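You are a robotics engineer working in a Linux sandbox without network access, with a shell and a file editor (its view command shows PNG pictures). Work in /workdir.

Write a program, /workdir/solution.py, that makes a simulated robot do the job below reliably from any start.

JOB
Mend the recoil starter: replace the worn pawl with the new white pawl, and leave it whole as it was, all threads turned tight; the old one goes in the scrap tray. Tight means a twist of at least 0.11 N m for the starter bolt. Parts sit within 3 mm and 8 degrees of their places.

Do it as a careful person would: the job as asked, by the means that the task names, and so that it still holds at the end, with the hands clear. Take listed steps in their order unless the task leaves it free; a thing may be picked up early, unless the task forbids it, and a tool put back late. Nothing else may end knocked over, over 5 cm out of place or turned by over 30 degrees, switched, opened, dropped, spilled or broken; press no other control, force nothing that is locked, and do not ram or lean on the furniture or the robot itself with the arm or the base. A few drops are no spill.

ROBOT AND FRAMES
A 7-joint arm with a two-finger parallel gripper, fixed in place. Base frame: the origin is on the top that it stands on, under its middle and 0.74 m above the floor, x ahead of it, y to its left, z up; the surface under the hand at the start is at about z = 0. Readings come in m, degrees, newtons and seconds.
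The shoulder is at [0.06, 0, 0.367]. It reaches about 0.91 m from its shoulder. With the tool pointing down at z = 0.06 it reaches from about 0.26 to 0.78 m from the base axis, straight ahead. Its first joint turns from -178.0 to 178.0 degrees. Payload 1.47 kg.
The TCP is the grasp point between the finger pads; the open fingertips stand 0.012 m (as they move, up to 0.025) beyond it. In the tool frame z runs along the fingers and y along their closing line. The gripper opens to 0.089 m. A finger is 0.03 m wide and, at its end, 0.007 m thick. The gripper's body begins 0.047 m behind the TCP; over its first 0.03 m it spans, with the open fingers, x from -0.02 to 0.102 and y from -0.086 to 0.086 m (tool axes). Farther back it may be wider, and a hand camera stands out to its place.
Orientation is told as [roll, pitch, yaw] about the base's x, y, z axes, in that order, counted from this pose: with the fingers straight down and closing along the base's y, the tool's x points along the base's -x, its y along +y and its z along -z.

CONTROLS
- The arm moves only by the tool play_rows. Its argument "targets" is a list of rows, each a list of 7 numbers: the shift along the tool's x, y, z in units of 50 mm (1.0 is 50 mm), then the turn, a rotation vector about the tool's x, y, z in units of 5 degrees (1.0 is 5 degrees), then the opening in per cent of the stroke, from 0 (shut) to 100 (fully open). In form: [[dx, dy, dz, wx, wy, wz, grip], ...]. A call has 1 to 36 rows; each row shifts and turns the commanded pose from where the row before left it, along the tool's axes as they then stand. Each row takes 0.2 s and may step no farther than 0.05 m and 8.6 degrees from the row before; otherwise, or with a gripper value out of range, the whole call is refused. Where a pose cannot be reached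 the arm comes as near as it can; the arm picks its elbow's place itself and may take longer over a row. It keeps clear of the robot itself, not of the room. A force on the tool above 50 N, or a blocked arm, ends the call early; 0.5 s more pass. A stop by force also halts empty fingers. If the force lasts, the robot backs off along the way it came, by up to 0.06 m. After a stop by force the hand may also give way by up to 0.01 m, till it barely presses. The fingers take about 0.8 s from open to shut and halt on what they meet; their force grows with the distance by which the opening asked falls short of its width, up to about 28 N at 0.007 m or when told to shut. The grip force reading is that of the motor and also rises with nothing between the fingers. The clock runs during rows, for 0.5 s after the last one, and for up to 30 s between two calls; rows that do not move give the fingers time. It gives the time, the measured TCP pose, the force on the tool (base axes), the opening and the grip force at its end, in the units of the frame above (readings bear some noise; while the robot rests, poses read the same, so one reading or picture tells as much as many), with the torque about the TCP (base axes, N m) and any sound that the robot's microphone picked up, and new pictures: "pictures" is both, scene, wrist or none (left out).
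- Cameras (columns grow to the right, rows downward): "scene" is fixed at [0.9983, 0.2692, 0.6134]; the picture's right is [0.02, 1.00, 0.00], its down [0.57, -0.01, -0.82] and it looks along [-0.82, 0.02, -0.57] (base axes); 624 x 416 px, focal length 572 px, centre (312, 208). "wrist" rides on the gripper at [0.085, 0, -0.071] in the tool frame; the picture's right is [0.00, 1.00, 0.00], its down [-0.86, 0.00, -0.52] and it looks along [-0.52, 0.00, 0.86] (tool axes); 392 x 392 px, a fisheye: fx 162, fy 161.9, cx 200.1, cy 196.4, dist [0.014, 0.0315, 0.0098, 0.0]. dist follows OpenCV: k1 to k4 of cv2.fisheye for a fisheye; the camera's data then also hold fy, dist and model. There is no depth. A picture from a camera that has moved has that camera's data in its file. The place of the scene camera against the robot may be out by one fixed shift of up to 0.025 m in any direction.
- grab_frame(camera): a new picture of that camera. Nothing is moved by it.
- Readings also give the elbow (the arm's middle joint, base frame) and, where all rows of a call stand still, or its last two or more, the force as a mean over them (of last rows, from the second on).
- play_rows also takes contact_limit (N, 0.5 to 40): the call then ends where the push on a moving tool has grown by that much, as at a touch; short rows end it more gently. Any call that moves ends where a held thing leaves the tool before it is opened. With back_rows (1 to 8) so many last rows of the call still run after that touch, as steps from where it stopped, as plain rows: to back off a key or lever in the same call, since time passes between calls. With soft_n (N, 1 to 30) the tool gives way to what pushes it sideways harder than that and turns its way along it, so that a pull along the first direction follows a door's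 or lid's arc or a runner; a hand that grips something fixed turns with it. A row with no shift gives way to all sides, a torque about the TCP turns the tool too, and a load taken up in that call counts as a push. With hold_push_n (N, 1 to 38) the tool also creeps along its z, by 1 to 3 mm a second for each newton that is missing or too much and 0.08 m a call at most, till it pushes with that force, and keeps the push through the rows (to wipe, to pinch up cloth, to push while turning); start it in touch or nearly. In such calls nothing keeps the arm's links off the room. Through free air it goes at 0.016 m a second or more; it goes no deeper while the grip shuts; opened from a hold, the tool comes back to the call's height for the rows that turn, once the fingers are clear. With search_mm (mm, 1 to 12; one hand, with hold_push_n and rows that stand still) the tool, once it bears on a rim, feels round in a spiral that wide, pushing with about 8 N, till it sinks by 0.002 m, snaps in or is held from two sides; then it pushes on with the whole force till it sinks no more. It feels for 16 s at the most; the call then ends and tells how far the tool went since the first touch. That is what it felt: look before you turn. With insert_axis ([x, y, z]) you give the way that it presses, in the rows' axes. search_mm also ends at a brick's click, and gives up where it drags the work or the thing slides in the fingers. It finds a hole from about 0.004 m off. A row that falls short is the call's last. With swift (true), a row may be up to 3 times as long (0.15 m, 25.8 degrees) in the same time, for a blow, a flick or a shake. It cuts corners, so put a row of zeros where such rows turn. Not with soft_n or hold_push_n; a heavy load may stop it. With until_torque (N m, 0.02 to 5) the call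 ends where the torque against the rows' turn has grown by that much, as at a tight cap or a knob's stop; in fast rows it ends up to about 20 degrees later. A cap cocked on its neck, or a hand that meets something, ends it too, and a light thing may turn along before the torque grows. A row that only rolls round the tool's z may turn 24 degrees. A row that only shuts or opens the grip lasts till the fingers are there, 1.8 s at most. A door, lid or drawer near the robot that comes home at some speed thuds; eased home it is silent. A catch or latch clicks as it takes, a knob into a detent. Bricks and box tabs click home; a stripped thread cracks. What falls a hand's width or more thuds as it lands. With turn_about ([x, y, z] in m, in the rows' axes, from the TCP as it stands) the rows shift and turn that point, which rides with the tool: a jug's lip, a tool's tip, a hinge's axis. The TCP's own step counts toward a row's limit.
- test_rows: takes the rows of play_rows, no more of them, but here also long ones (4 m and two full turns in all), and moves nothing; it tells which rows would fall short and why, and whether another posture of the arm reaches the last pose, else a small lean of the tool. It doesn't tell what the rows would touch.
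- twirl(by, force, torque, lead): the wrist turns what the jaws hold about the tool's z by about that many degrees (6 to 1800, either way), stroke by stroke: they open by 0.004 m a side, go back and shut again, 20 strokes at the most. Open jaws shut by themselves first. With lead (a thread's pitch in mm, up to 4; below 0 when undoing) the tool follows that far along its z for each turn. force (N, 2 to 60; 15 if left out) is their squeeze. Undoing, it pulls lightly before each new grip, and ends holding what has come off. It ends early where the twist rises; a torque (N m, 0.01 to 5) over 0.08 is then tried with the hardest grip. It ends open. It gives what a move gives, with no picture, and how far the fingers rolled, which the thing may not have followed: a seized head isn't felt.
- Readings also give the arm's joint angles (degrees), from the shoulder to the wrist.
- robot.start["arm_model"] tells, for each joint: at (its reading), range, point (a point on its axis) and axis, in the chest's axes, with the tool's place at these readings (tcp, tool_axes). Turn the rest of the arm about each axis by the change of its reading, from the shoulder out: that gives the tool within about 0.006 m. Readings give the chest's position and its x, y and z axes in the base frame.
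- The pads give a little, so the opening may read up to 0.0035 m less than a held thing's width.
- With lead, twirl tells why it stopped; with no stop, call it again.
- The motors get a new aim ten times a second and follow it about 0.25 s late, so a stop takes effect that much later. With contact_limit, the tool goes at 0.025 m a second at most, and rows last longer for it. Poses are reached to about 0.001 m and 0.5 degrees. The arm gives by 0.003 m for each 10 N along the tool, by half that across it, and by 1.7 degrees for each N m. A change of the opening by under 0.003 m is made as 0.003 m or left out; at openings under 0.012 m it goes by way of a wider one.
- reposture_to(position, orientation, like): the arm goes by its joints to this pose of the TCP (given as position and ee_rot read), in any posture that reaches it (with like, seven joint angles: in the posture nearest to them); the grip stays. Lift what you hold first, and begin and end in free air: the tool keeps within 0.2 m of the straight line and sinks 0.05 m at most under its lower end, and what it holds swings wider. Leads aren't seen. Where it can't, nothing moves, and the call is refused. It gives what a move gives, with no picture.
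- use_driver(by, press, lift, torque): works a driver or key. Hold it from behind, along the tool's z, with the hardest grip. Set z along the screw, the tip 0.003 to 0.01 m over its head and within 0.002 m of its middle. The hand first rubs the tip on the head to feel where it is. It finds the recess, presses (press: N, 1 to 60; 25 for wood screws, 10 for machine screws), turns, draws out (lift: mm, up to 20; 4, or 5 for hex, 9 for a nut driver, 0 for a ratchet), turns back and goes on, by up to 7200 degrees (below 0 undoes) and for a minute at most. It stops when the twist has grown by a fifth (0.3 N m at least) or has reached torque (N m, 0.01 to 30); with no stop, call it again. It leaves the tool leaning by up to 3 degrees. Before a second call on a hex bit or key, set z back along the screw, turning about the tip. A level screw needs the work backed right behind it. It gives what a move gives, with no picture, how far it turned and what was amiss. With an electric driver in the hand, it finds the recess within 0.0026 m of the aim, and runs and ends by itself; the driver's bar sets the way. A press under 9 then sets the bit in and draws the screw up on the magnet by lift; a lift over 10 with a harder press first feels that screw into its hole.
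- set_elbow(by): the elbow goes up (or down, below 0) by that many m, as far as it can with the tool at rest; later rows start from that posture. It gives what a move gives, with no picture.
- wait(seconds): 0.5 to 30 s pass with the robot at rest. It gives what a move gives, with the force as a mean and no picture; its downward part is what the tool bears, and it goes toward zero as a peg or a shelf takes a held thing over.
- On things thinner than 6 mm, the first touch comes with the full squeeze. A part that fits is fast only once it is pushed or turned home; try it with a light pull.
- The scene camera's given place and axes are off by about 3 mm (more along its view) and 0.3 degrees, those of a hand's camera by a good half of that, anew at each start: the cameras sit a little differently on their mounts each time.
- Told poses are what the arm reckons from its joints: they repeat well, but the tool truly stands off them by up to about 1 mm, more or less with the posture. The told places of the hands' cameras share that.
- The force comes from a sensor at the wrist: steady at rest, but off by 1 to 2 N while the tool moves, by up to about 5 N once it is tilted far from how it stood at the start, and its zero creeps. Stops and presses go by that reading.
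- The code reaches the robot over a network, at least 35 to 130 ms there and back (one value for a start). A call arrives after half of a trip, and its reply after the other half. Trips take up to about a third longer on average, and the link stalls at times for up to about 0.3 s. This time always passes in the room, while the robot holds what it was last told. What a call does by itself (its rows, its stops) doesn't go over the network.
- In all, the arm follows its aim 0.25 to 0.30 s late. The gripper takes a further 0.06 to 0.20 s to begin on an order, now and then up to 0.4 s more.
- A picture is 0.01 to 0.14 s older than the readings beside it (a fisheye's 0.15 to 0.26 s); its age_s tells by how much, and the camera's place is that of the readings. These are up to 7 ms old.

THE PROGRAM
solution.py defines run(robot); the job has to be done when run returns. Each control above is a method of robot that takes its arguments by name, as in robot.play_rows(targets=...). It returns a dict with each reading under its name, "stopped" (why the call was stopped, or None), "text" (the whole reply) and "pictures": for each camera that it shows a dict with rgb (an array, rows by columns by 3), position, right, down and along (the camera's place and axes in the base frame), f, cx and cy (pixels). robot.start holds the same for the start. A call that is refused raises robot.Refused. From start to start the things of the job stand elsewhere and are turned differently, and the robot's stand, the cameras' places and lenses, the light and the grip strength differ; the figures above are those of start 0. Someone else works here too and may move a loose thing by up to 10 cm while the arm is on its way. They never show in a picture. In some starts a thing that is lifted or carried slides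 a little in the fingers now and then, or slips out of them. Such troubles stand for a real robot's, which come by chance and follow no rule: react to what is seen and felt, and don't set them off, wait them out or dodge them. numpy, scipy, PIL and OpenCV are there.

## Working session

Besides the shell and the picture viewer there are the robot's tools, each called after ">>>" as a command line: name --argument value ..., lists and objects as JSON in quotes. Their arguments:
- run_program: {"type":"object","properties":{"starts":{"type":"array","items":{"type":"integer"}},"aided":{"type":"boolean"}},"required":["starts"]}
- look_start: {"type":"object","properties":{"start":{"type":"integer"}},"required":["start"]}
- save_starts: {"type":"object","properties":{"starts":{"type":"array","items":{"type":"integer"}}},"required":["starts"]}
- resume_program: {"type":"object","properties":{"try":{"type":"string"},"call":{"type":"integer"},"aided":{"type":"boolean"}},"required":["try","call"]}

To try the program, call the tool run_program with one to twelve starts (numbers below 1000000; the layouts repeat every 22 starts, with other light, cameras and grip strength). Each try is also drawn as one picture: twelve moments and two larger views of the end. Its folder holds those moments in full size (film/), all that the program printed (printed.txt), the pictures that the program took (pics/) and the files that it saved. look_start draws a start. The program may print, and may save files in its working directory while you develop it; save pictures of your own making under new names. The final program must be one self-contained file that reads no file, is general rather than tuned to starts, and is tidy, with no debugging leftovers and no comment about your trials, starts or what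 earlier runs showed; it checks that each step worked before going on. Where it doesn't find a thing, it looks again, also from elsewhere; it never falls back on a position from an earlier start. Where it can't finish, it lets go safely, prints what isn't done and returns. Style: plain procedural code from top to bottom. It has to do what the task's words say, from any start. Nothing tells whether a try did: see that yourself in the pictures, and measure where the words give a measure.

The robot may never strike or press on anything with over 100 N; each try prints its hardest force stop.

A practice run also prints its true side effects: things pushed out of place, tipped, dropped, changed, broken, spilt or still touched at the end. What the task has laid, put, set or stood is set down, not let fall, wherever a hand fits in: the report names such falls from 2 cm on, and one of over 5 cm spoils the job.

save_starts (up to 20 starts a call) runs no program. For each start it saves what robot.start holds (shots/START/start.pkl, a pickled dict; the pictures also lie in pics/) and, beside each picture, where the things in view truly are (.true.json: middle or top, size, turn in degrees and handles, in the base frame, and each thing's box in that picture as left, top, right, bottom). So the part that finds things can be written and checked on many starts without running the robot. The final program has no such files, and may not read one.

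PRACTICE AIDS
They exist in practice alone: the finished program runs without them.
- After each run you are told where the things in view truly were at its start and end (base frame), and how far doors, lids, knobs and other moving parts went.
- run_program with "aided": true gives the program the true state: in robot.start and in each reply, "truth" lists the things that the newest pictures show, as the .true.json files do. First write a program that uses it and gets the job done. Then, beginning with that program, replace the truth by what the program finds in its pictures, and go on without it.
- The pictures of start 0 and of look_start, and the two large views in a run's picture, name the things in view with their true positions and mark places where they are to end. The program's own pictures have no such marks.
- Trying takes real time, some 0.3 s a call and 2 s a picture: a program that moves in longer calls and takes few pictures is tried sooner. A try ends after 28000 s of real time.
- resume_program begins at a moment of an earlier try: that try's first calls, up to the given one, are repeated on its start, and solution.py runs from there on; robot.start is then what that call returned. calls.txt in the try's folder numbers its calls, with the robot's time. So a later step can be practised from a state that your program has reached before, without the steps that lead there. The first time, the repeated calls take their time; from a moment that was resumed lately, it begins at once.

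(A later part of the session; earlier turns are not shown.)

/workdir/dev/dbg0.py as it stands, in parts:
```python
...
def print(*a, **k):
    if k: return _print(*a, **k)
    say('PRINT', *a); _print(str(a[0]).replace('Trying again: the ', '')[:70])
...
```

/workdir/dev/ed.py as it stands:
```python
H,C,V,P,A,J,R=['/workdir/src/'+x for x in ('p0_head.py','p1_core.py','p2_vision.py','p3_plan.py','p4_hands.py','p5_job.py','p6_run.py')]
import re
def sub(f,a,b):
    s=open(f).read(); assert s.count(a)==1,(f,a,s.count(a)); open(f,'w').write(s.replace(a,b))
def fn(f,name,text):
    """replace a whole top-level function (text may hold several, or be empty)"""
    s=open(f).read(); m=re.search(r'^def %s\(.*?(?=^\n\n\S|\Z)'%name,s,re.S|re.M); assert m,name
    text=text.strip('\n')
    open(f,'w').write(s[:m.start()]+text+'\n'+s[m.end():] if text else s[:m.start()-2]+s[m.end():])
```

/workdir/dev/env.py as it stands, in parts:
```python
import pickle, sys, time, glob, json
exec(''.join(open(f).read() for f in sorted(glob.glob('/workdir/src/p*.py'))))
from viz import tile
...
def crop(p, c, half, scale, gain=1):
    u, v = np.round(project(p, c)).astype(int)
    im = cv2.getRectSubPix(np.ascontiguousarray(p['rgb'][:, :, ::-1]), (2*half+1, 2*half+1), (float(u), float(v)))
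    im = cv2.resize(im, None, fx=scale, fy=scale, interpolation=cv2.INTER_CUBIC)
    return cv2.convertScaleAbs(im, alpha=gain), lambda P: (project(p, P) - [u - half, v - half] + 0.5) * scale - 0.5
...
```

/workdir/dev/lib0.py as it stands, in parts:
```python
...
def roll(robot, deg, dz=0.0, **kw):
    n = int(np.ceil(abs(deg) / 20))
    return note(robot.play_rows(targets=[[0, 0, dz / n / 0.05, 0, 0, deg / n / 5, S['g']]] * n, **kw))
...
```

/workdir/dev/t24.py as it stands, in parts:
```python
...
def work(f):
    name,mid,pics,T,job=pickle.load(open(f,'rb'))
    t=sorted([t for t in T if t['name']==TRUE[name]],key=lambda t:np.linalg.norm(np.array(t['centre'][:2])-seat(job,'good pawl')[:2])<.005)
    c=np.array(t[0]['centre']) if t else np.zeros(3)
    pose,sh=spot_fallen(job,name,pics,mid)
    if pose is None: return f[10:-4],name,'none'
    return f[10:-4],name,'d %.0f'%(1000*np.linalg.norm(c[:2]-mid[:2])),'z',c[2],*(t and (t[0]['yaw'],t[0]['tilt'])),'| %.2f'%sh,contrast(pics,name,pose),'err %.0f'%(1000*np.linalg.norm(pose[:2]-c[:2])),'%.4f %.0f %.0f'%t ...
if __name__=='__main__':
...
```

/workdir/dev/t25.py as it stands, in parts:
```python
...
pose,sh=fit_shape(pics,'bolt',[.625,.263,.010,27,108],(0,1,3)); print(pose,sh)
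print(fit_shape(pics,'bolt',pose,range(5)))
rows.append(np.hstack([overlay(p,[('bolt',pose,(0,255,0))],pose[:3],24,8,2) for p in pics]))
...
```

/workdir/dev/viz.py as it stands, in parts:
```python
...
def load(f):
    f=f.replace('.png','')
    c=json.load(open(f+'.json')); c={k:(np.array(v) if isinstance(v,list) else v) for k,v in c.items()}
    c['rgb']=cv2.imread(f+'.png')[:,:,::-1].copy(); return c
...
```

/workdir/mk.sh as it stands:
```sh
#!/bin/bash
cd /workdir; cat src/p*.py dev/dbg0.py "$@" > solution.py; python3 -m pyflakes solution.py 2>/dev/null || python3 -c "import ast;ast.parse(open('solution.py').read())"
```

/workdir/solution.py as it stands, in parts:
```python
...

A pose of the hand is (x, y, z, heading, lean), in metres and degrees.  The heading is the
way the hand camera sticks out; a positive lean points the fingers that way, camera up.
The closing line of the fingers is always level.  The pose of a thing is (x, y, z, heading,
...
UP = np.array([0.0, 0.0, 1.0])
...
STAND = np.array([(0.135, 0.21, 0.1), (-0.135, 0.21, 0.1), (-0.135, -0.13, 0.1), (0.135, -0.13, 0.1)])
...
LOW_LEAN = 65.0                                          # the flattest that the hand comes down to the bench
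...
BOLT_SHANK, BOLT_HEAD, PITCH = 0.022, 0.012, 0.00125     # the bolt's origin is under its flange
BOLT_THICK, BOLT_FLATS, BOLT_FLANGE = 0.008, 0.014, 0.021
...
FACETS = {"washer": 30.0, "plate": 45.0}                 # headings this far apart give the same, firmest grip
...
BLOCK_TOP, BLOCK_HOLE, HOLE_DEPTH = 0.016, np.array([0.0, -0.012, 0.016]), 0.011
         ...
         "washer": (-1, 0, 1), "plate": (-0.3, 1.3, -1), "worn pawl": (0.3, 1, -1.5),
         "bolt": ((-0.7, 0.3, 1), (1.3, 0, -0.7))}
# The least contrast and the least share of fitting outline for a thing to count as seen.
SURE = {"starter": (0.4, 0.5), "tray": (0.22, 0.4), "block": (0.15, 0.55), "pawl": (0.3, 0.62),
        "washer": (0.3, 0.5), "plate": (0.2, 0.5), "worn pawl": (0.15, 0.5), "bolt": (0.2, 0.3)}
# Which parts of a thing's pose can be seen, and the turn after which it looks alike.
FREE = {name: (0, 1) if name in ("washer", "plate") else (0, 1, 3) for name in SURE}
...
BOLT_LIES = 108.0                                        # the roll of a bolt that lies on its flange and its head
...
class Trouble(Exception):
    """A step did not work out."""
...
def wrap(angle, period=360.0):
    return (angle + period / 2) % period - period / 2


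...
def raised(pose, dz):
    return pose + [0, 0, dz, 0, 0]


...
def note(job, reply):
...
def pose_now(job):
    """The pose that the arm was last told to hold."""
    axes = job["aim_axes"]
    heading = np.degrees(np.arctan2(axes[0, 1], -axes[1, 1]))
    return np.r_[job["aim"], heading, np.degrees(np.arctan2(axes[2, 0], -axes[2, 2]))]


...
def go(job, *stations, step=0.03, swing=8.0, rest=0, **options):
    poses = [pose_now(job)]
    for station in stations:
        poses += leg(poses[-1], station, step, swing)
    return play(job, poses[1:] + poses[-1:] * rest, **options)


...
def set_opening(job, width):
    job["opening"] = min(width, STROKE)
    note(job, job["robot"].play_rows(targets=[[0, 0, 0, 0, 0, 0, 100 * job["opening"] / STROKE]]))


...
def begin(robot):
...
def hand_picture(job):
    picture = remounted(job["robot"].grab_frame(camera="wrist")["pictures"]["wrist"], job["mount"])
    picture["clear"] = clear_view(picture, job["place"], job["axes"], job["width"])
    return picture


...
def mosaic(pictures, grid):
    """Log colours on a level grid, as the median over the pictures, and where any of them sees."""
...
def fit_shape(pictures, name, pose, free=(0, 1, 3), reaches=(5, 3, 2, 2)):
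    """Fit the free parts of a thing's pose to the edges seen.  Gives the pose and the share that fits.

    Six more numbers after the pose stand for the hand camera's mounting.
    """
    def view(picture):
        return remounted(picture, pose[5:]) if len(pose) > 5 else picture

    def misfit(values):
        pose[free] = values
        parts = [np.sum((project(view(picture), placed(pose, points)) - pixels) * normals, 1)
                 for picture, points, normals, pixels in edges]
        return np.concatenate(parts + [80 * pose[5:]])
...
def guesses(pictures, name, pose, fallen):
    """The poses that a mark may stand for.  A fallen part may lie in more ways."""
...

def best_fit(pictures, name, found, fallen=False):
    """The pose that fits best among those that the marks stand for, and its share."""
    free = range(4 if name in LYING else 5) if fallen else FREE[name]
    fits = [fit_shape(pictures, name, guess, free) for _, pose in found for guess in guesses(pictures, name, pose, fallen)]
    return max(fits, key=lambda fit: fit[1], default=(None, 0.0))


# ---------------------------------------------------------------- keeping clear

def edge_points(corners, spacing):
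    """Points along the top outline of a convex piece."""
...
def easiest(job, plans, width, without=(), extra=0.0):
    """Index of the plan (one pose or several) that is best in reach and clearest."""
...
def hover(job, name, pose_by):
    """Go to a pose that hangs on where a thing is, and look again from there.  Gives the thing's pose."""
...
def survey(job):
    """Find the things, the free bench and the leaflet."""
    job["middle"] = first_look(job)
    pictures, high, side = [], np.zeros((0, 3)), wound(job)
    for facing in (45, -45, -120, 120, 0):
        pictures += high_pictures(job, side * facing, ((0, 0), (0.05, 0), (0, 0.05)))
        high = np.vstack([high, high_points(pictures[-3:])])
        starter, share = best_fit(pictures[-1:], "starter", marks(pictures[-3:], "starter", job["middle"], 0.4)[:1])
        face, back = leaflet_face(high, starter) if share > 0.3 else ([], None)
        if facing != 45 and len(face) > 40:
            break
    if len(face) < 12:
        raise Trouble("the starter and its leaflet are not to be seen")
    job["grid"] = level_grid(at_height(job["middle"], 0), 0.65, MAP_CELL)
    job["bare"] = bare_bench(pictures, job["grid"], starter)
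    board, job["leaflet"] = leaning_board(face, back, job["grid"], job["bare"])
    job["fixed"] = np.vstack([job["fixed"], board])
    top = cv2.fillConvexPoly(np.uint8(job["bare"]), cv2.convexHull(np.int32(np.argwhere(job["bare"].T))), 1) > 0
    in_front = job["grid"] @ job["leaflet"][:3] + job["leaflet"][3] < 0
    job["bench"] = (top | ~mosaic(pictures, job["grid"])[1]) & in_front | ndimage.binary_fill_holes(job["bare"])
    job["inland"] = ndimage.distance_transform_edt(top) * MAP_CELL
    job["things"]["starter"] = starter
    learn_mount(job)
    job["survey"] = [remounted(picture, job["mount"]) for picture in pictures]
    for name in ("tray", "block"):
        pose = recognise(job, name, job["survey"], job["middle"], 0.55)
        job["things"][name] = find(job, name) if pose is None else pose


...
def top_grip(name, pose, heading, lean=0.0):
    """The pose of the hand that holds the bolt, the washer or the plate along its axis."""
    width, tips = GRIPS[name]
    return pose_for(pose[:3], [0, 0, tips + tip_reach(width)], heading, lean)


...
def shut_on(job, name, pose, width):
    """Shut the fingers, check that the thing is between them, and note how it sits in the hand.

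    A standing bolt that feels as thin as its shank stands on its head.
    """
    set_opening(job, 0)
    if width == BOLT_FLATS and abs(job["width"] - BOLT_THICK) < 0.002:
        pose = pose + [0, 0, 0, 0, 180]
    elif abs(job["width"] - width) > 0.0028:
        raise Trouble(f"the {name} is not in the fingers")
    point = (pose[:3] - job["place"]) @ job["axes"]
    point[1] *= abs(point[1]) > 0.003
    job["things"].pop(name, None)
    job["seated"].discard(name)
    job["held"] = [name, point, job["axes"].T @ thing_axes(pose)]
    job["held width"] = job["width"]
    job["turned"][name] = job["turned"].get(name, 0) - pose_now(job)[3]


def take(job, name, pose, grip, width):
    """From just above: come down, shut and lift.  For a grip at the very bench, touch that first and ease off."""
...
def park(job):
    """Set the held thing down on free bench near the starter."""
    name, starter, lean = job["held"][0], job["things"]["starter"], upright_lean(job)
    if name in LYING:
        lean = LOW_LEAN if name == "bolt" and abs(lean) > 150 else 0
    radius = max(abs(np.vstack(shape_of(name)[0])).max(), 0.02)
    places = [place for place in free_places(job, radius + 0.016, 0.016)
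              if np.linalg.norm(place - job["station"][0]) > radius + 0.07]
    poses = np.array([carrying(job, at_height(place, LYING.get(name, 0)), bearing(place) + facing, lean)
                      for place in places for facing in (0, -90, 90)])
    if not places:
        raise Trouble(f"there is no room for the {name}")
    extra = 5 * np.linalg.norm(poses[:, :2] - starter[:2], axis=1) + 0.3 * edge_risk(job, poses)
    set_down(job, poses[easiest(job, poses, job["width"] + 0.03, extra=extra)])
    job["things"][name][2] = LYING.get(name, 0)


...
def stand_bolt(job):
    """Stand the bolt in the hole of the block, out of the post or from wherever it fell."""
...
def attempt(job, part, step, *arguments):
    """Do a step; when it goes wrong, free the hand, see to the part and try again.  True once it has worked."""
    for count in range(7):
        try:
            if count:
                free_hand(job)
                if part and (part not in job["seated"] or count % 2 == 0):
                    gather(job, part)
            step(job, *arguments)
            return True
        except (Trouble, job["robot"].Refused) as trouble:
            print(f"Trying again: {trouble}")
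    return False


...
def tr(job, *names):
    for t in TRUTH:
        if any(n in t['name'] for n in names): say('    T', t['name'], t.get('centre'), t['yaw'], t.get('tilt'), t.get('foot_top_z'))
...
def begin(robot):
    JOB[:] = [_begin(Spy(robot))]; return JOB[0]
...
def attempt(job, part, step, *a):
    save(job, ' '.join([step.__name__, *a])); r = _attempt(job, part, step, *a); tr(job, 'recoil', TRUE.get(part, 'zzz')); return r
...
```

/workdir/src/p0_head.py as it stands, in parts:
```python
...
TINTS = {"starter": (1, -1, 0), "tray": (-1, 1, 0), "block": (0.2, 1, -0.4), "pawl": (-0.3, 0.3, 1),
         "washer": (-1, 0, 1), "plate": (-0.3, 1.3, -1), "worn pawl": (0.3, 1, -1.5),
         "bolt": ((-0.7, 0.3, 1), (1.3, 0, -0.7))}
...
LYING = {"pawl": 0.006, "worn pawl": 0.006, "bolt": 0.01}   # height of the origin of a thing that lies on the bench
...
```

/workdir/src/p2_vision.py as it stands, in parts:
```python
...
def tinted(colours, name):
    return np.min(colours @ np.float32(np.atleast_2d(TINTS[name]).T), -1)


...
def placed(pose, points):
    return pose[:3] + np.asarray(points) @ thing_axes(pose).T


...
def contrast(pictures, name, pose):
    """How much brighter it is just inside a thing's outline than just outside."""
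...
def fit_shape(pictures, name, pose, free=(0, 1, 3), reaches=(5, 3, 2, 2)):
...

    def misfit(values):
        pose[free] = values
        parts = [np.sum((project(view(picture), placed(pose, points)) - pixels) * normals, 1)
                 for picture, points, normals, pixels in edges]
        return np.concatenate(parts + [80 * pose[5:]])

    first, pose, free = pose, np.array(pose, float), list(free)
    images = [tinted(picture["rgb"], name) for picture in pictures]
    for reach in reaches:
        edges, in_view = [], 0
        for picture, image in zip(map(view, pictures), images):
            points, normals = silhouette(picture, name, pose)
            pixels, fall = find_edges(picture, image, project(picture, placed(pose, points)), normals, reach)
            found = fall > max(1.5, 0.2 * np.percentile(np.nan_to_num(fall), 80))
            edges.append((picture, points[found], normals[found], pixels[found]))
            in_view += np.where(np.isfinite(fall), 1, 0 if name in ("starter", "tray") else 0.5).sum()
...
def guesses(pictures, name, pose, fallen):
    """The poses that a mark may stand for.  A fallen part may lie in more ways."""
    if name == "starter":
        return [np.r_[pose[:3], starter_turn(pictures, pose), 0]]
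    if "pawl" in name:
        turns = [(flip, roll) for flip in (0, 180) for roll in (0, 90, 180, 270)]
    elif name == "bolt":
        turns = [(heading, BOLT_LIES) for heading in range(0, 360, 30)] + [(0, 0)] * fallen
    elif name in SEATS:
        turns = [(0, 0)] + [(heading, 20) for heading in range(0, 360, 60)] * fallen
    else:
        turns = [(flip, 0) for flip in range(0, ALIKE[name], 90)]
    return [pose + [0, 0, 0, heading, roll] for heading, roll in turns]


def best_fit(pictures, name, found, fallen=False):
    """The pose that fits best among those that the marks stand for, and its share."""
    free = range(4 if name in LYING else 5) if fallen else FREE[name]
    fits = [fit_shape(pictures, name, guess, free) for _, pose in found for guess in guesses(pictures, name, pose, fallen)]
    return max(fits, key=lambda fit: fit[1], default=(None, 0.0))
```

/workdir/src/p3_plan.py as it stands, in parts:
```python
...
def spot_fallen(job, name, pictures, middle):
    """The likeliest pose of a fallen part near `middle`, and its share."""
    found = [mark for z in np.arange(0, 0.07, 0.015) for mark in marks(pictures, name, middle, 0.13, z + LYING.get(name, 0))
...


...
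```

```bash
cd /workdir && grep -n "STEP\|PRINT\|T starter\|= spot\|= locate\|^#[0-9]* take \|H bolt" runs/029_start25/log.txt | sed -n '/insert_bolt/,$p' | sed 's/  */ /g' | cut -c1-170 | head -50; grep -n "STEP\|PRINT" runs/029_start25/log.txt | head -16
```

```text
323:STEP insert_bolt call 219
329:#223 take bolt [ 0.0786 0.2708 0.027 491.1991 0. ] [ 0.0786 0.2708 0.0572 461.1991 0. ] 0.0140
337:PRINT Trying again: the bolt slipped from the fingers
348: T starter bolt [0.109, 0.259, 0.016] 91.0 27 [-0.004, 0.037]
349: = spot_fallen ([ 0.1074 0.2586 0.0215 -19.4391 0. ], 0.4657)
350: = locate [ 0.1074 0.2586 0.0215 -19.4391 0. ]
354:#239 take bolt [ 0.1074 0.2586 0.0215 -19.4391 0. ] [ 0.1074 0.2586 0.0516 85.5609 -0. ] 0.0140
359:PRINT Trying again: the bolt is not in the fingers
370: T starter bolt [0.111, 0.261, 0.016] 112.0 27 [-0.005, 0.037]
371: = spot_fallen ([ 0.109 0.2606 0.026 81.1899 0. ], 0.5402)
372: = locate [ 0.109 0.2606 0.026 81.1899 0. ]
376:#253 take bolt [ 0.109 0.2606 0.026 81.1899 0. ] [ 0.109 0.2606 0.0562 81.1899 0. ] 0.0140
381:PRINT Trying again: the bolt is not in the fingers
392: T starter bolt [0.109, 0.26, 0.016] 111.0 27 [-0.005, 0.038]
393: = spot_fallen ([ 0.1065 0.2595 0.0253 -37.7686 0. ], 0.4811)
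394: = locate [ 0.1065 0.2595 0.0253 -37.7686 0. ]
398:#267 take bolt [ 0.1065 0.2595 0.0253 -37.7686 0. ] [ 0.1065 0.2595 0.0555 82.2314 -0. ] 0.0140
403:PRINT Trying again: the bolt is not in the fingers
414: T starter bolt [0.109, 0.26, 0.016] 111.0 27 [-0.005, 0.038]
415: = spot_fallen ([ 0.1063 0.2602 0.0259 86.7962 0. ], 0.5058)
416: = locate [ 0.1063 0.2602 0.0259 86.7962 0. ]
420:#281 take bolt [ 0.1063 0.2602 0.0259 86.7962 0. ] [ 0.1063 0.2602 0.0561 101.7962 0. ] 0.0140
425:PRINT Trying again: the bolt is not in the fingers
436: T starter bolt [0.108, 0.262, 0.016] 130.0 27 [-0.005, 0.038]
437: = spot_fallen ([ 0.1059 0.2612 0.0217 -78.7354 0. ], 0.3587)
438: = locate [ 0.1059 0.2612 0.0217 -78.7354 0. ]
442:#295 take bolt [ 0.1059 0.2612 0.0217 -78.7354 0. ] [ 0.1059 0.2612 0.0519 71.2646 -0. ] 0.0140
450: H bolt [ 0.0781 0.2709 0.0629 -49.0354 -0.0627] [([0.08, 0.271, 0.056], 133.0, 26)]
525:PRINT Trying again: the bolt does not go into its place
544: T starter bolt [0.513, 0.147, 0.011] 123.0 101 [-0.006, 0.029]
545: = spot_fallen ([ 0.3667 0.2957 0.02 20.9869 108. ], 0.3253)
550: T starter bolt [0.513, 0.147, 0.011] 123.0 101 [-0.006, 0.029]
551: = spot_fallen ([ 0.5056 0.1509 0.0151 378.9717 108. ], 0.3657)
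556: T starter bolt [0.513, 0.147, 0.011] 123.0 101 [-0.006, 0.029]
557: = spot_fallen ([ 0.5082 0.1448 0.0139 24.296 108. ], 0.3665)
562: T starter bolt [0.513, 0.147, 0.011] 123.0 101 [-0.006, 0.029]
563: = spot_fallen ([ 0.3747 0.2984 0.0157 345.9625 108. ], 0.3092)
568: T starter bolt [0.513, 0.147, 0.011] 123.0 101 [-0.006, 0.029]
569: = spot_fallen ([ 0.3156 0.277 0.0665 236.6816 108. ], 0.0591)
580:PRINT Trying again: the arm was stopped on its way: stopped in row 11: the arm was blocked (upper arm on something outside); the commanded pose is now the measured on
582: T starter bolt [0.513, 0.147, 0.011] 123.0 101 [-0.006, 0.029]
583:STEP free_hand call 422
587:PRINT Not done: put the bolt in, tighten the bolt
1:STEP survey call 0
22:STEP lay_ready pawl call 25
74:STEP stand_bolt call 58
148:STEP take_off washer call 120
168:STEP take_off plate call 131
188:STEP tell_worn call 142
194:STEP scrap_pawl call 146
225:STEP fit_pawl call 163
263:STEP put_back plate call 184
293:STEP put_back washer call 201
323:STEP insert_bolt call 219
337:PRINT Trying again: the bolt slipped from the fingers
359:PRINT Trying again: the bolt is not in the fingers
381:PRINT Trying again: the bolt is not in the fingers
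403:PRINT Trying again: the bolt is not in the fingers
425:PRINT Trying again: the bolt is not in the fingers
```

```bash
cd /workdir && cat > dev/t30.py <<'E'
from env import *
ims=[]
for f in sys.argv[1:]:
    name,mid,pics,T,job=pickle.load(open('keep/fall/%s.pkl'%f,'rb'))
    c=np.array([t for t in T if t['name']=='starter bolt'][0]['centre'])
    for p in pics: ims.append(crop(p,c,30,5,1.5)[0])
cv2.imwrite('/tmp/v.png',np.vstack([np.hstack(ims[i:i+3]) for i in range(0,len(ims),3)]))
E
python3 dev/t30.py 029_25_236 029_25_393; ./lg 029_start25 "STEP insert_bolt" "gather" 150 | tail -14; python3 dev/t24.py '' bolt
```

```text
 = hover [ 0.0779 0.2588 0. 176.5151 0. ]
#223 take bolt [ 0.0786 0.2708 0.027 491.1991 0. ] [ 0.0786 0.2708 0.0572 461.1991 0. ] 0.0140
#223 come_down bolt [ 0.0786 0.2708 0.0572 461.1991 0. ]
 #224 play[4] 431.7 [0.0784, 0.2709, 0.0568] [101.2 0. ] err [-0.2 0.1 -0.3] F [-0.1, 0.0, 0.2] M 0.02 w 0.0299 
#224 shut_on bolt [ 0.0786 0.2708 0.027 491.1991 0. ] 0.0140
 #225 set_opening 432.9 [0.0784, 0.2709, 0.0568] [101.2 0. ] err [-0.2 0.1 -0.3] F [0.0, -0.1, 0.1] M 0.01 w 0.0139 
 #226 play[5] 434.1 [0.0791, 0.2708, 0.0717] [101.2 0. ] err [ 0.5 -0. -0.4] F [0.0, -0.3, 0.2] M 0.02 w 0.0139 
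#226 hover starter <lambda>
 #227 play 435.5 [0.1033, 0.2831, 0.1274] [106.3 0. ] err [ 0.1 -0.1 -0.4] F [-0.3, 0.0, 0.4] M 0.02 w 0.0 stopped in row 5: the held thing left the t
PRINT Trying again: the bolt slipped from the fingers
#227 free_hand
 #228 set_opening 436.5 [0.1036, 0.2832, 0.1274] [106.3 0. ] err [ 0.4 -0. -0.4] F [-0.4, -0.2, 0.3] M 0.02 w 0.0081 
 #229 play[8] 437.7 [0.1033, 0.2831, 0.1394] [106.3 0. ] err [ 0. -0.1 -0.5] F [-0.3, -0.2, 0.3] M 0.02 w 0.0081 
#229 gather bolt
026_3_145 bolt d 2 z 0.017 173.0 0 | 0.76 [0.57, 0.67] err 1 0.0220 50 0
026_3_365 bolt d 101 z 0.017 -84.0 0 | 0.55 [0.0, 0.46] err 0 0.0219 -5 0
026_3_371 bolt d 163 z 0.017 -84.0 0 | 0.60 [0.05, 0.59] err 1 0.0234 49 0
026_3_383 bolt d 390 z 0.017 -84.0 0 | 0.12 [-0.09, 0.01] err 341 0.0870 7 108
027_11_355 bolt d 2 z 0.022 -30.0 0 | 0.68 [0.46, 0.57] err 1 0.0250 23 0
027_1_152 bolt d 2 z 0.022 -147.0 8 | 0.57 [0.23, 0.48] err 0 0.0268 -1 0
027_1_263 bolt d 7 z 0.012 24.0 108 | 0.40 [0.35, 0.51] err 5 0.0041 28 108
027_1_269 bolt d 525 z 0.0 | 0.31 [-0.01, 0.06] err 382 -0.0010 28 108
027_1_281 bolt d 356 z 0.0 | 0.21 [-0.01, 0.0] err 481 0.0188 172 108
027_1_324 bolt d 274 z 0.012 24.0 108 | 0.21 [-0.06, 0.17] err 382 0.0301 40 108
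027_1_330 bolt d 156 z 0.012 24.0 108 | 0.52 [0.29, 0.52] err 270 0.0067 223 108
027_1_336 bolt d 418 z 0.012 24.0 108 | 0.14 [0.0, 0.0] err 296 0.0629 40 108
027_1_465 bolt d 266 z 0.012 24.0 108 | 0.43 [0.02, 0.47] err 268 0.0049 27 108
027_4_131 bolt d 1 z 0.022 11.0 0 | 0.65 [0.47, 0.64] err 1 0.0248 -36 0
027_7_224 bolt d 69 z 0.017 -72.0 180 | 0.37 [0.08, 0.57] err 0 0.0123 87 0
027_7_230 bolt d 89 z 0.017 -72.0 180 | 0.33 [-0.02, 0.35] err 130 0.0171 255 108
027_7_236 bolt d 244 z 0.017 -72.0 180 | 0.28 [-0.01, 0.35] err 257 -0.0022 220 108
027_7_242 bolt d 209 z 0.017 -72.0 180 | 0.21 [-0.1, 0.0] err 111 0.0509 -6 0
027_7_279 bolt d 282 z 0.017 -72.0 180 | 0.29 [-0.05, 0.51] err 348 0.0025 10 108
028_14_129 bolt d 3 z 0.022 46.0 9 | 0.61 [0.18, 0.49] err 1 0.0266 -100 0
028_16_324 bolt d 1 z 0.064 52.0 0 | 0.77 [0.8, 1.14] err 1 0.0688 -18 0
028_17_269 bolt d 1 z 0.064 176.0 0 | 0.85 [0.9, 1.08] err 1 0.0687 1 0
028_1_128 bolt d 1 z 0.022 -145.0 0 | 0.62 [0.45, 0.56] err 0 0.0230 -109 0
028_7_132 bolt d 2 z 0.022 13.0 0 | 0.68 [0.51, 0.63] err 1 0.0242 71 0
029_25_236 bolt d 25 z 0.016 91.0 27 | 0.47 [0.12, 0.3] err 2 0.0215 -19 0
029_25_387 bolt d 5 z 0.011 123.0 101 | 0.33 [0.0, 0.39] err 209 0.0200 21 108
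029_25_393 bolt d 209 z 0.011 123.0 101 | 0.37 [0.09, 0.4] err 8 0.0151 379 108
029_25_399 bolt d 141 z 0.011 123.0 101 | 0.37 [0.22, 0.37] err 5 0.0139 24 108
029_25_411 bolt d 336 z 0.011 123.0 101 | 0.06 [-0.03, 0.06] err 236 0.0665 237 108
029_26_271 bolt d 0 z 0.022 13.0 0 | 0.64 [0.44, 0.6] err 0 0.0230 -12 0
```

View /tmp/v.png

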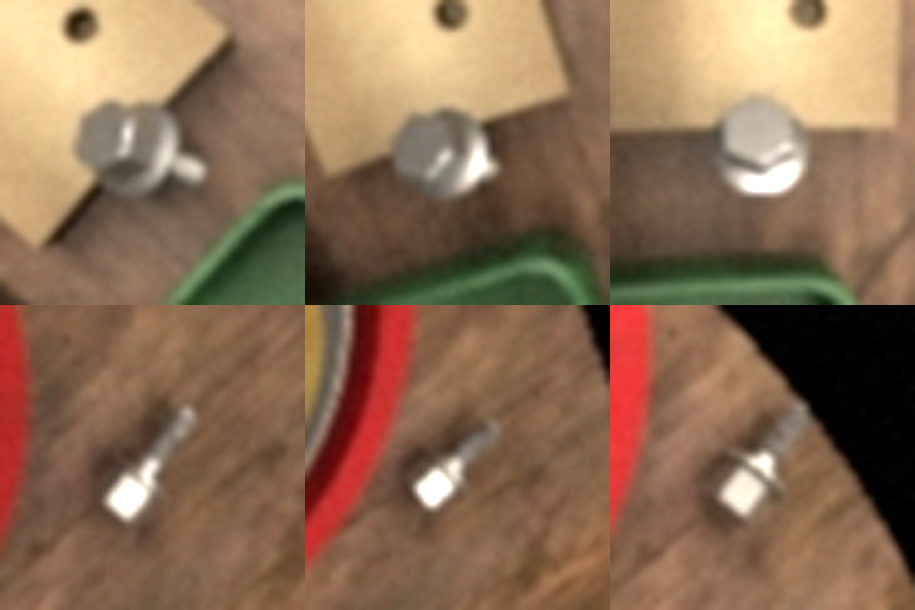

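```bash
cd /workdir && cat > dev/t31.py <<'E'
from env import *
rows=[]
for f in sys.argv[1:]:
    name,mid,pics,T,job=pickle.load(open('keep/fall/%s.pkl'%f,'rb'))
    c=np.array([t for t in T if t['name']=='starter bolt'][0]['centre'])
    p=pics[0]; rgb=p['rgb'].astype(float); L=np.log(rgb+8)
    ims=[crop(p,c,30,3.5,1.5)[0]]
    for im,lo,hi in ((tinted(rgb,'bolt'),-10,90),(rgb@[-1,0,1.35],-30,50),(L@[-1,0,1],-.8,0.1),(tinted(L,'bolt'),1.5,3.3)):
        g=np.uint8(np.clip((im-lo)/(hi-lo),0,1)*255); ims.append(crop(dict(p,rgb=np.dstack([g]*3)),c,30,3.5)[0])
    rows.append(np.hstack(ims))
cv2.imwrite('/tmp/v.png',np.vstack(rows))
E
python3 dev/t31.py 029_25_236 029_25_393 027_1_263 027_7_224
```

```text
(no output)
```

View /tmp/v.png

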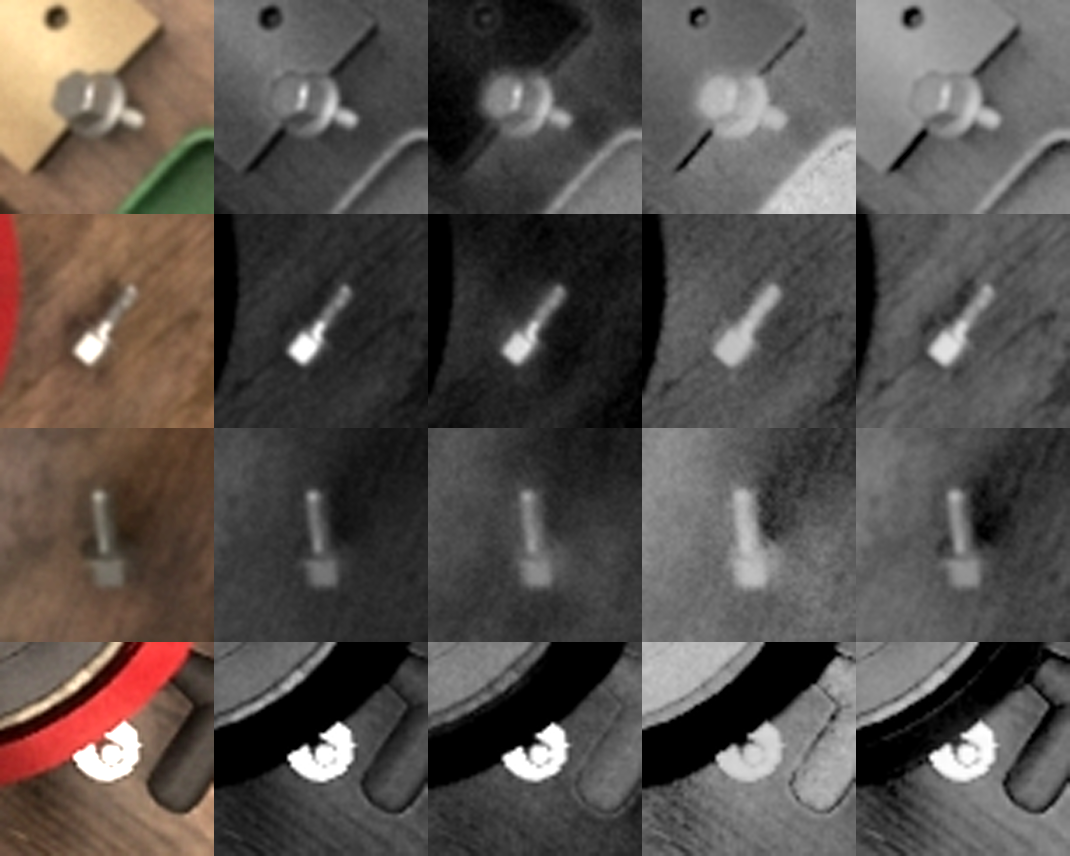

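```bash
cd /workdir && cat > dev/t32.py <<'E'
from env import *
import env
src=''.join(open(f).read() for f in sorted(glob.glob('/workdir/src/p*.py')))
src=src.replace('images = [tinted(picture["rgb"], name) for picture in pictures]','images = [tinted(100 * np.log(picture["rgb"] + 8.0), name) for picture in pictures]')
src=src.replace('+ [(0, 0)] * fallen','+ [(0, 0)] * fallen + [(h, 25) for h in range(0,360,90)] * fallen').replace('range(4 if name in LYING else 5)','range(5)')
exec(src)
k=float(sys.argv[1])
TINTS['bolt']=((-1,k,1),(0,k-1,1),(1,k,-1+.08))
def work(f):
    name,mid,pics,T,job=pickle.load(open('keep/fall/%s.pkl'%f,'rb'))
    t=[t for t in T if t['name']=='starter bolt']
    c=np.array(t[0]['centre']) if t else np.zeros(3)
    pose,sh=spot_fallen(job,name,pics,mid)
    if pose is None: return f,'none'
    return f,'d %.0f'%(1000*np.linalg.norm(c[:2]-mid[:2])),'z',c[2],*(t and (t[0]['tilt'],)),'| %.2f'%sh,'c %.2f'%contrast(pics,name,pose),'err %.1f'%(1000*np.linalg.norm((placed(pose,[0,0,-.005])-c))),'%.4f %.0f %.0f'%tuple(pose[2:])
fs='026_3_145 026_3_365 026_3_383 027_11_355 027_1_152 027_1_263 027_1_269 027_1_330 027_1_465 027_7_224 027_7_230 027_7_279 028_14_129 028_16_324 028_17_269 029_25_236 029_25_292 029_25_387 029_25_393 029_25_399 029_26_271'.split()
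import multiprocessing
for r in multiprocessing.Pool(2).imap(work,fs): print(*r)
E
time python3 dev/t32.py 0.15
```

```text
026_3_145 d 2 z 0.017 0 | 0.89 c 0.48 err 1.7 0.0203 74 4
026_3_365 d 101 z 0.017 0 | 0.60 c 0.46 err 2.4 0.0225 80 22
026_3_383 d 390 z 0.017 0 | 0.09 c 0.12 err 346.8 0.0841 16 114
027_11_355 d 2 z 0.022 0 | 0.88 c 0.37 err 2.8 0.0247 261 8
027_1_152 d 2 z 0.022 8 | 0.74 c 0.31 err 2.2 0.0253 -33 -16
027_1_263 d 7 z 0.012 108 | 0.60 c 0.41 err 0.8 0.0092 25 114
027_1_269 d 525 z 0.0 | 0.22 c 0.37 err 583.5 0.0175 -0 21
027_1_330 d 156 z 0.012 108 | 0.22 c 0.51 err 19.4 -0.0050 29 97
027_1_465 d 266 z 0.012 108 | 0.16 c 0.65 err 136.4 0.0774 275 93
027_7_224 d 69 z 0.017 180 | 0.49 c 0.37 err 9.6 0.0125 46 4
027_7_230 d 89 z 0.017 180 | 0.12 c 0.15 err 50.9 0.0406 267 18
027_7_279 d 282 z 0.017 180 | 0.32 c 0.33 err 100.2 0.0104 155 115
028_14_129 d 3 z 0.022 9 | 0.71 c 0.29 err 1.6 0.0256 189 14
028_16_324 d 1 z 0.064 0 | 0.18 c 0.18 err 76.9 0.0222 -3 24
028_17_269 d 1 z 0.064 0 | 0.07 c 0.09 err 40.6 0.0248 209 84
029_25_236 d 25 z 0.016 27 | 0.64 c 0.32 err 1.0 0.0207 4 20
029_25_292 d 2 z 0.016 27 | 0.53 c 0.26 err 0.5 0.0212 24 19
029_25_387 d 5 z 0.011 101 | 0.36 c 0.46 err 140.7 0.0761 77 40
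029_25_393 d 209 z 0.011 101 | 0.50 c 0.39 err 3.7 0.0124 21 112
029_25_399 d 141 z 0.011 101 | 0.52 c 0.35 err 0.9 0.0104 20 104
029_26_271 d 0 z 0.022 0 | 0.84 c 0.40 err 2.4 0.0249 159 -4
real	2m2.969s
user	3m49.478s
sys	0m5.615s
```

```bash
cd /workdir && cat > dev/t31.py <<'E'
from env import *
rows=[]
for f in sys.argv[1:]:
    name,mid,pics,T,job=pickle.load(open('keep/fall/%s.pkl'%f,'rb'))
    c=job['things']['starter'][:3]+[0,0,.05]
    p=pics[0]; rgb=p['rgb'].astype(float); L=np.log(rgb+8)
    ims=[crop(p,c,80,2,1.2)[0]]
    for k in (.15,.45):
        TINTS['bolt']=((-1,k,1),(0,k-1,1),(1,k,-1+.04)); im=tinted(L,'bolt'); hi=k*5.5; lo=hi-1.2
        g=np.uint8(np.clip((im-lo)/(hi-lo),0,1)*255); ims.append(crop(dict(p,rgb=np.dstack([g]*3)),c,80,2)[0])
    rows.append(np.hstack(ims))
cv2.imwrite('/tmp/v.png',np.vstack(rows))
E
python3 dev/t31.py 028_16_324 028_17_269
```

```text
(no output)
```

View /tmp/v.png

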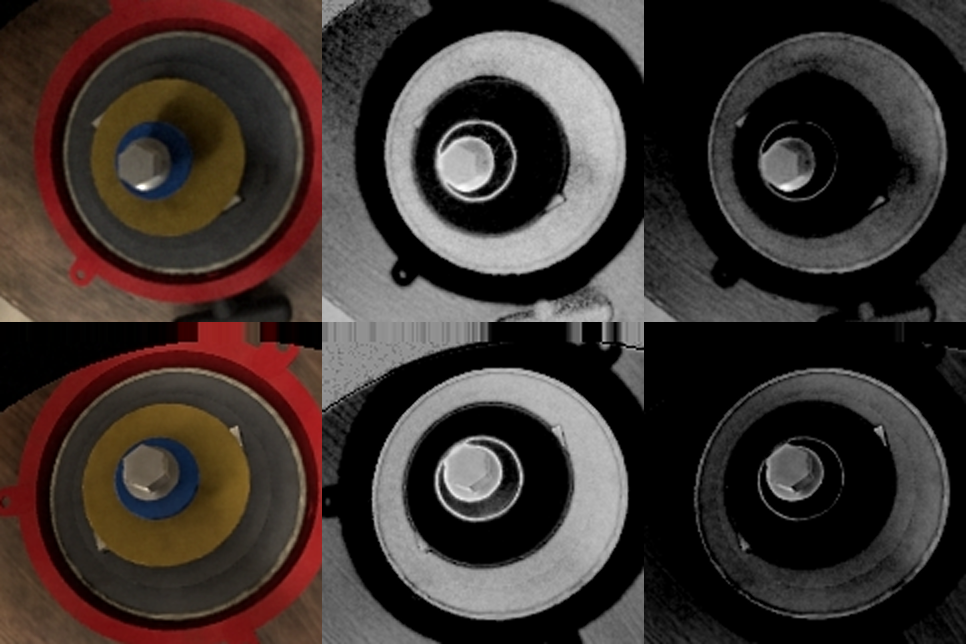

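```bash
cd /workdir && sed -i 's/-1+.08/-1+.04/' dev/t32.py && python3 dev/t32.py 0.3 > /tmp/a.txt; python3 dev/t32.py 0.45 | cut -d'|' -f2 > /tmp/b.txt; paste -d'|' /tmp/a.txt /tmp/b.txt
```

```text
026_3_145 d 2 z 0.017 0 | 0.88 c 0.57 err 1.6 0.0204 89 4| 0.88 c 0.64 err 1.5 0.0205 87 3
026_3_365 d 101 z 0.017 0 | 0.62 c 0.57 err 2.5 0.0228 79 22| 0.63 c 0.67 err 2.5 0.0229 79 22
026_3_383 d 390 z 0.017 0 | 0.13 c 0.16 err 345.8 0.0764 354 101| 0.17 c 0.22 err 346.1 0.0781 350 97
027_11_355 d 2 z 0.022 0 | 0.86 c 0.44 err 2.3 0.0251 251 5| 0.83 c 0.51 err 2.1 0.0253 258 5
027_1_152 d 2 z 0.022 8 | 0.70 c 0.36 err 2.7 0.0251 288 -20| 0.68 c 0.40 err 2.4 0.0253 118 19
027_1_263 d 7 z 0.012 108 | 0.57 c 0.47 err 1.1 0.0089 25 113| 0.54 c 0.53 err 2.5 0.0079 26 109
027_1_269 d 525 z 0.0 | 0.32 c 0.31 err 497.0 0.0145 68 66| 0.32 c 0.32 err 497.0 0.0134 71 70
027_1_330 d 156 z 0.012 108 | 0.23 c 0.26 err 162.7 0.0462 175 24| 0.22 c 0.23 err 155.1 0.0462 21 21
027_1_465 d 266 z 0.012 108 | 0.38 c 0.29 err 265.2 0.0061 25 103| 0.39 c 0.34 err 272.3 0.0026 171 15
027_7_224 d 69 z 0.017 180 | 0.48 c 0.55 err 9.0 0.0130 48 4| 0.49 c 0.39 err 13.4 0.0087 -20 -1
027_7_230 d 89 z 0.017 180 | 0.42 c 0.56 err 3.1 0.0240 181 -10| 0.43 c 0.32 err 128.1 0.0168 206 125
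027_7_279 d 282 z 0.017 180 | 0.27 c 0.36 err 361.7 0.0069 17 79| 0.31 c 0.32 err 358.4 0.0173 20 86
028_14_129 d 3 z 0.022 9 | 0.66 c 0.30 err 1.7 0.0255 194 11| 0.65 c 0.35 err 1.5 0.0256 235 12
028_16_324 d 1 z 0.064 0 | 0.65 c 0.83 err 1.6 0.0701 -12 4| 0.67 c 0.91 err 1.6 0.0701 2 4
028_17_269 d 1 z 0.064 0 | 0.63 c 0.74 err 0.6 0.0691 -8 -5| 0.79 c 0.83 err 0.7 0.0692 0 0
029_25_236 d 25 z 0.016 27 | 0.60 c 0.38 err 1.0 0.0207 1 19| 0.56 c 0.44 err 1.4 0.0219 5 23
029_25_292 d 2 z 0.016 27 | 0.58 c 0.31 err 0.9 0.0216 14 18| 0.50 c 0.36 err 1.4 0.0221 10 17
029_25_387 d 5 z 0.011 101 | 0.35 c 0.44 err 154.1 0.0565 -38 -5| 0.36 c 0.30 err 140.3 0.0761 80 40
029_25_393 d 209 z 0.011 101 | 0.38 c 0.38 err 4.1 0.0147 -2 86| 0.45 c 0.52 err 4.6 0.0126 23 110
029_25_399 d 141 z 0.011 101 | 0.49 c 0.42 err 0.7 0.0103 20 102| 0.50 c 0.47 err 1.0 0.0100 28 112
029_26_271 d 0 z 0.022 0 | 0.81 c 0.45 err 3.8 0.0241 128 -19| 0.78 c 0.54 err 2.6 0.0245 -24 4
```

```bash
cd /workdir && cat > /tmp/e.py <<'E'
exec(open('/workdir/dev/ed.py').read())
sub(H,'''"bolt": ((-0.7, 0.3, 1), (1.3, 0, -0.7))}''','''"bolt": ((-1, 0.35, 1), (0, -0.65, 1), (1, 0.35, -0.96))}''')
sub(H,'''"bolt": (0.2, 0.3)}''','''"bolt": (0.18, 0.42)}''')
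sub(H,'''(x, y, z, heading,
roll), where only the pawl ever has a roll.  All state''','''(x, y, z, heading,
roll); the roll tips it about its own y.  All state''')
sub(V,'''    images = [tinted(picture["rgb"], name) for picture in pictures]
''','''    images = [tinted(100 * np.log(picture["rgb"] + 8.0) if name == "bolt" else picture["rgb"], name) for picture in pictures]
''')
sub(V,'''    Six more numbers after the pose stand for the hand camera's mounting.
''','''    Six more numbers after the pose stand for the hand camera's mounting.  The bolt glints, so its colours count as logs.
''')
fn(V,'best_fit','''
def best_fit(pictures, name, found, fallen=False):
    """The pose that fits best among those that the marks stand for, and its share."""
    def free(guess):
        tips_freely = name in FACETS or guess[4] == BOLT_LIES
        return range(4 + tips_freely) if fallen else FREE[name]

    fits = [fit_shape(pictures, name, guess, free(guess)) for _, pose in found for guess in guesses(pictures, name, pose, fallen)]
    return max(fits, key=lambda fit: fit[1], default=(None, 0.0))
''')
sub(A,'''    elif abs(job["width"] - width) > 0.0028:
''','''    elif abs(job["width"] - width) > (0.009 if width == BOLT_FLATS else 0.0028):
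''')
sub(A,'''        lean = LOW_LEAN if name == "bolt" and abs(lean) > 150 else 0
''','''        lean = LOW_LEAN if name == "bolt" and abs(wrap(lean, 180)) < 50 else 0
''')
sub(P,'''    job["bench"] = (top | ~mosaic(pictures, job["grid"])[1]) & in_front | ndimage.binary_fill_holes(job["bare"])
''','''    stand = np.all((job["grid"] > STAND.min(0))[..., :2] & (job["grid"] < STAND.max(0))[..., :2], -1)
    job["bench"] = ((top | ~mosaic(pictures, job["grid"])[1]) & in_front | ndimage.binary_fill_holes(job["bare"])) & ~stand
''')
sub(R,"range(7)","range(10)")
E
python3 /tmp/e.py
cat > dev/e17.py <<'E'

# bolt drop drill
_rec = recognise
def recognise(job, name, pictures, middle, half):
    r = _rec(job, name, pictures, middle, half)
    if name == 'bolt':
        tr(job, 'starter bolt')
        pickle.dump((name, middle, pictures, list(TRUTH), {k: job[k] for k in ('things', 'grid', 'bench', 'side', 'seated')}), open('rec_%d.pkl' % job['robot'].n, 'wb'))
    return r
def _run(robot):
    job = begin(robot); rng = job['robot'].rng
    attempt(job, None, survey); attempt(job, 'pawl', lay_ready, 'pawl'); attempt(job, 'bolt', stand_bolt)
    things = job['things']
    for k in range(3):
        first = [True]
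        def drill(job):
            if first:
                first.pop()
                def bolt_by(): return np.r_[placed(things["block"], BLOCK_HOLE) + (BOLT_SHANK - HOLE_DEPTH) * UP, heading + 30, 0]
                grips = [top_grip("bolt", things["bolt"], things["bolt"][3] + angle) for angle in range(30, 360, 60)]
                heading = grips[easiest(job, grips, 0.03, ("block", "bolt"))][3]
                set_opening(job, 0.03)
                hover(job, "block", lambda: raised(top_grip("bolt", bolt_by(), heading), 0.04))
                job["bolt stands"] = False
                take(job, "bolt", bolt_by(), top_grip("bolt", bolt_by(), heading), BOLT_FLATS)
                p = pose_now(job); p[2] = rng.uniform(.1, .13); go(job, p)
                d = things['starter'][:2] - p[:2]; L = np.linalg.norm(d)
                s = rng.uniform(.01, .06) if k == 0 else L - rng.uniform(.01, .11) if k == 1 else rng.uniform(0, L)
                p[:2] += d / L * s; go(job, p)
                step = np.r_[d / L * .003, 0] @ job['axes'] / .05
                job['robot'].play_rows(targets=[[*step, 0, 0, 0, 40]] * 3); note(job, job['robot'].play_rows(targets=[[0] * 7])); job['aim'] = job['place']
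                print('DROP %d %.3f of %.3f' % (k, s, L))
                raise Trouble('dropped')
            stand_bolt(job)
        ok = attempt(job, 'bolt', drill)
        hand_picture(job); t = [t for t in TRUTH if t['name'] == 'starter bolt']
        print('END', ) if not t else print('END %s off %.0f tilt %d call %d' % (ok, 1000 * np.linalg.norm(placed(things['block'], BLOCK_HOLE)[:2] - t[0]['centre'][:2]), t[0]['tilt'], job['robot'].n))
        if not ok: break
E
./mk.sh dev/e17.py && cd /tmp && python3 -c "exec(open('/workdir/solution.py').read())" && echo ok
```

```text
ok
```

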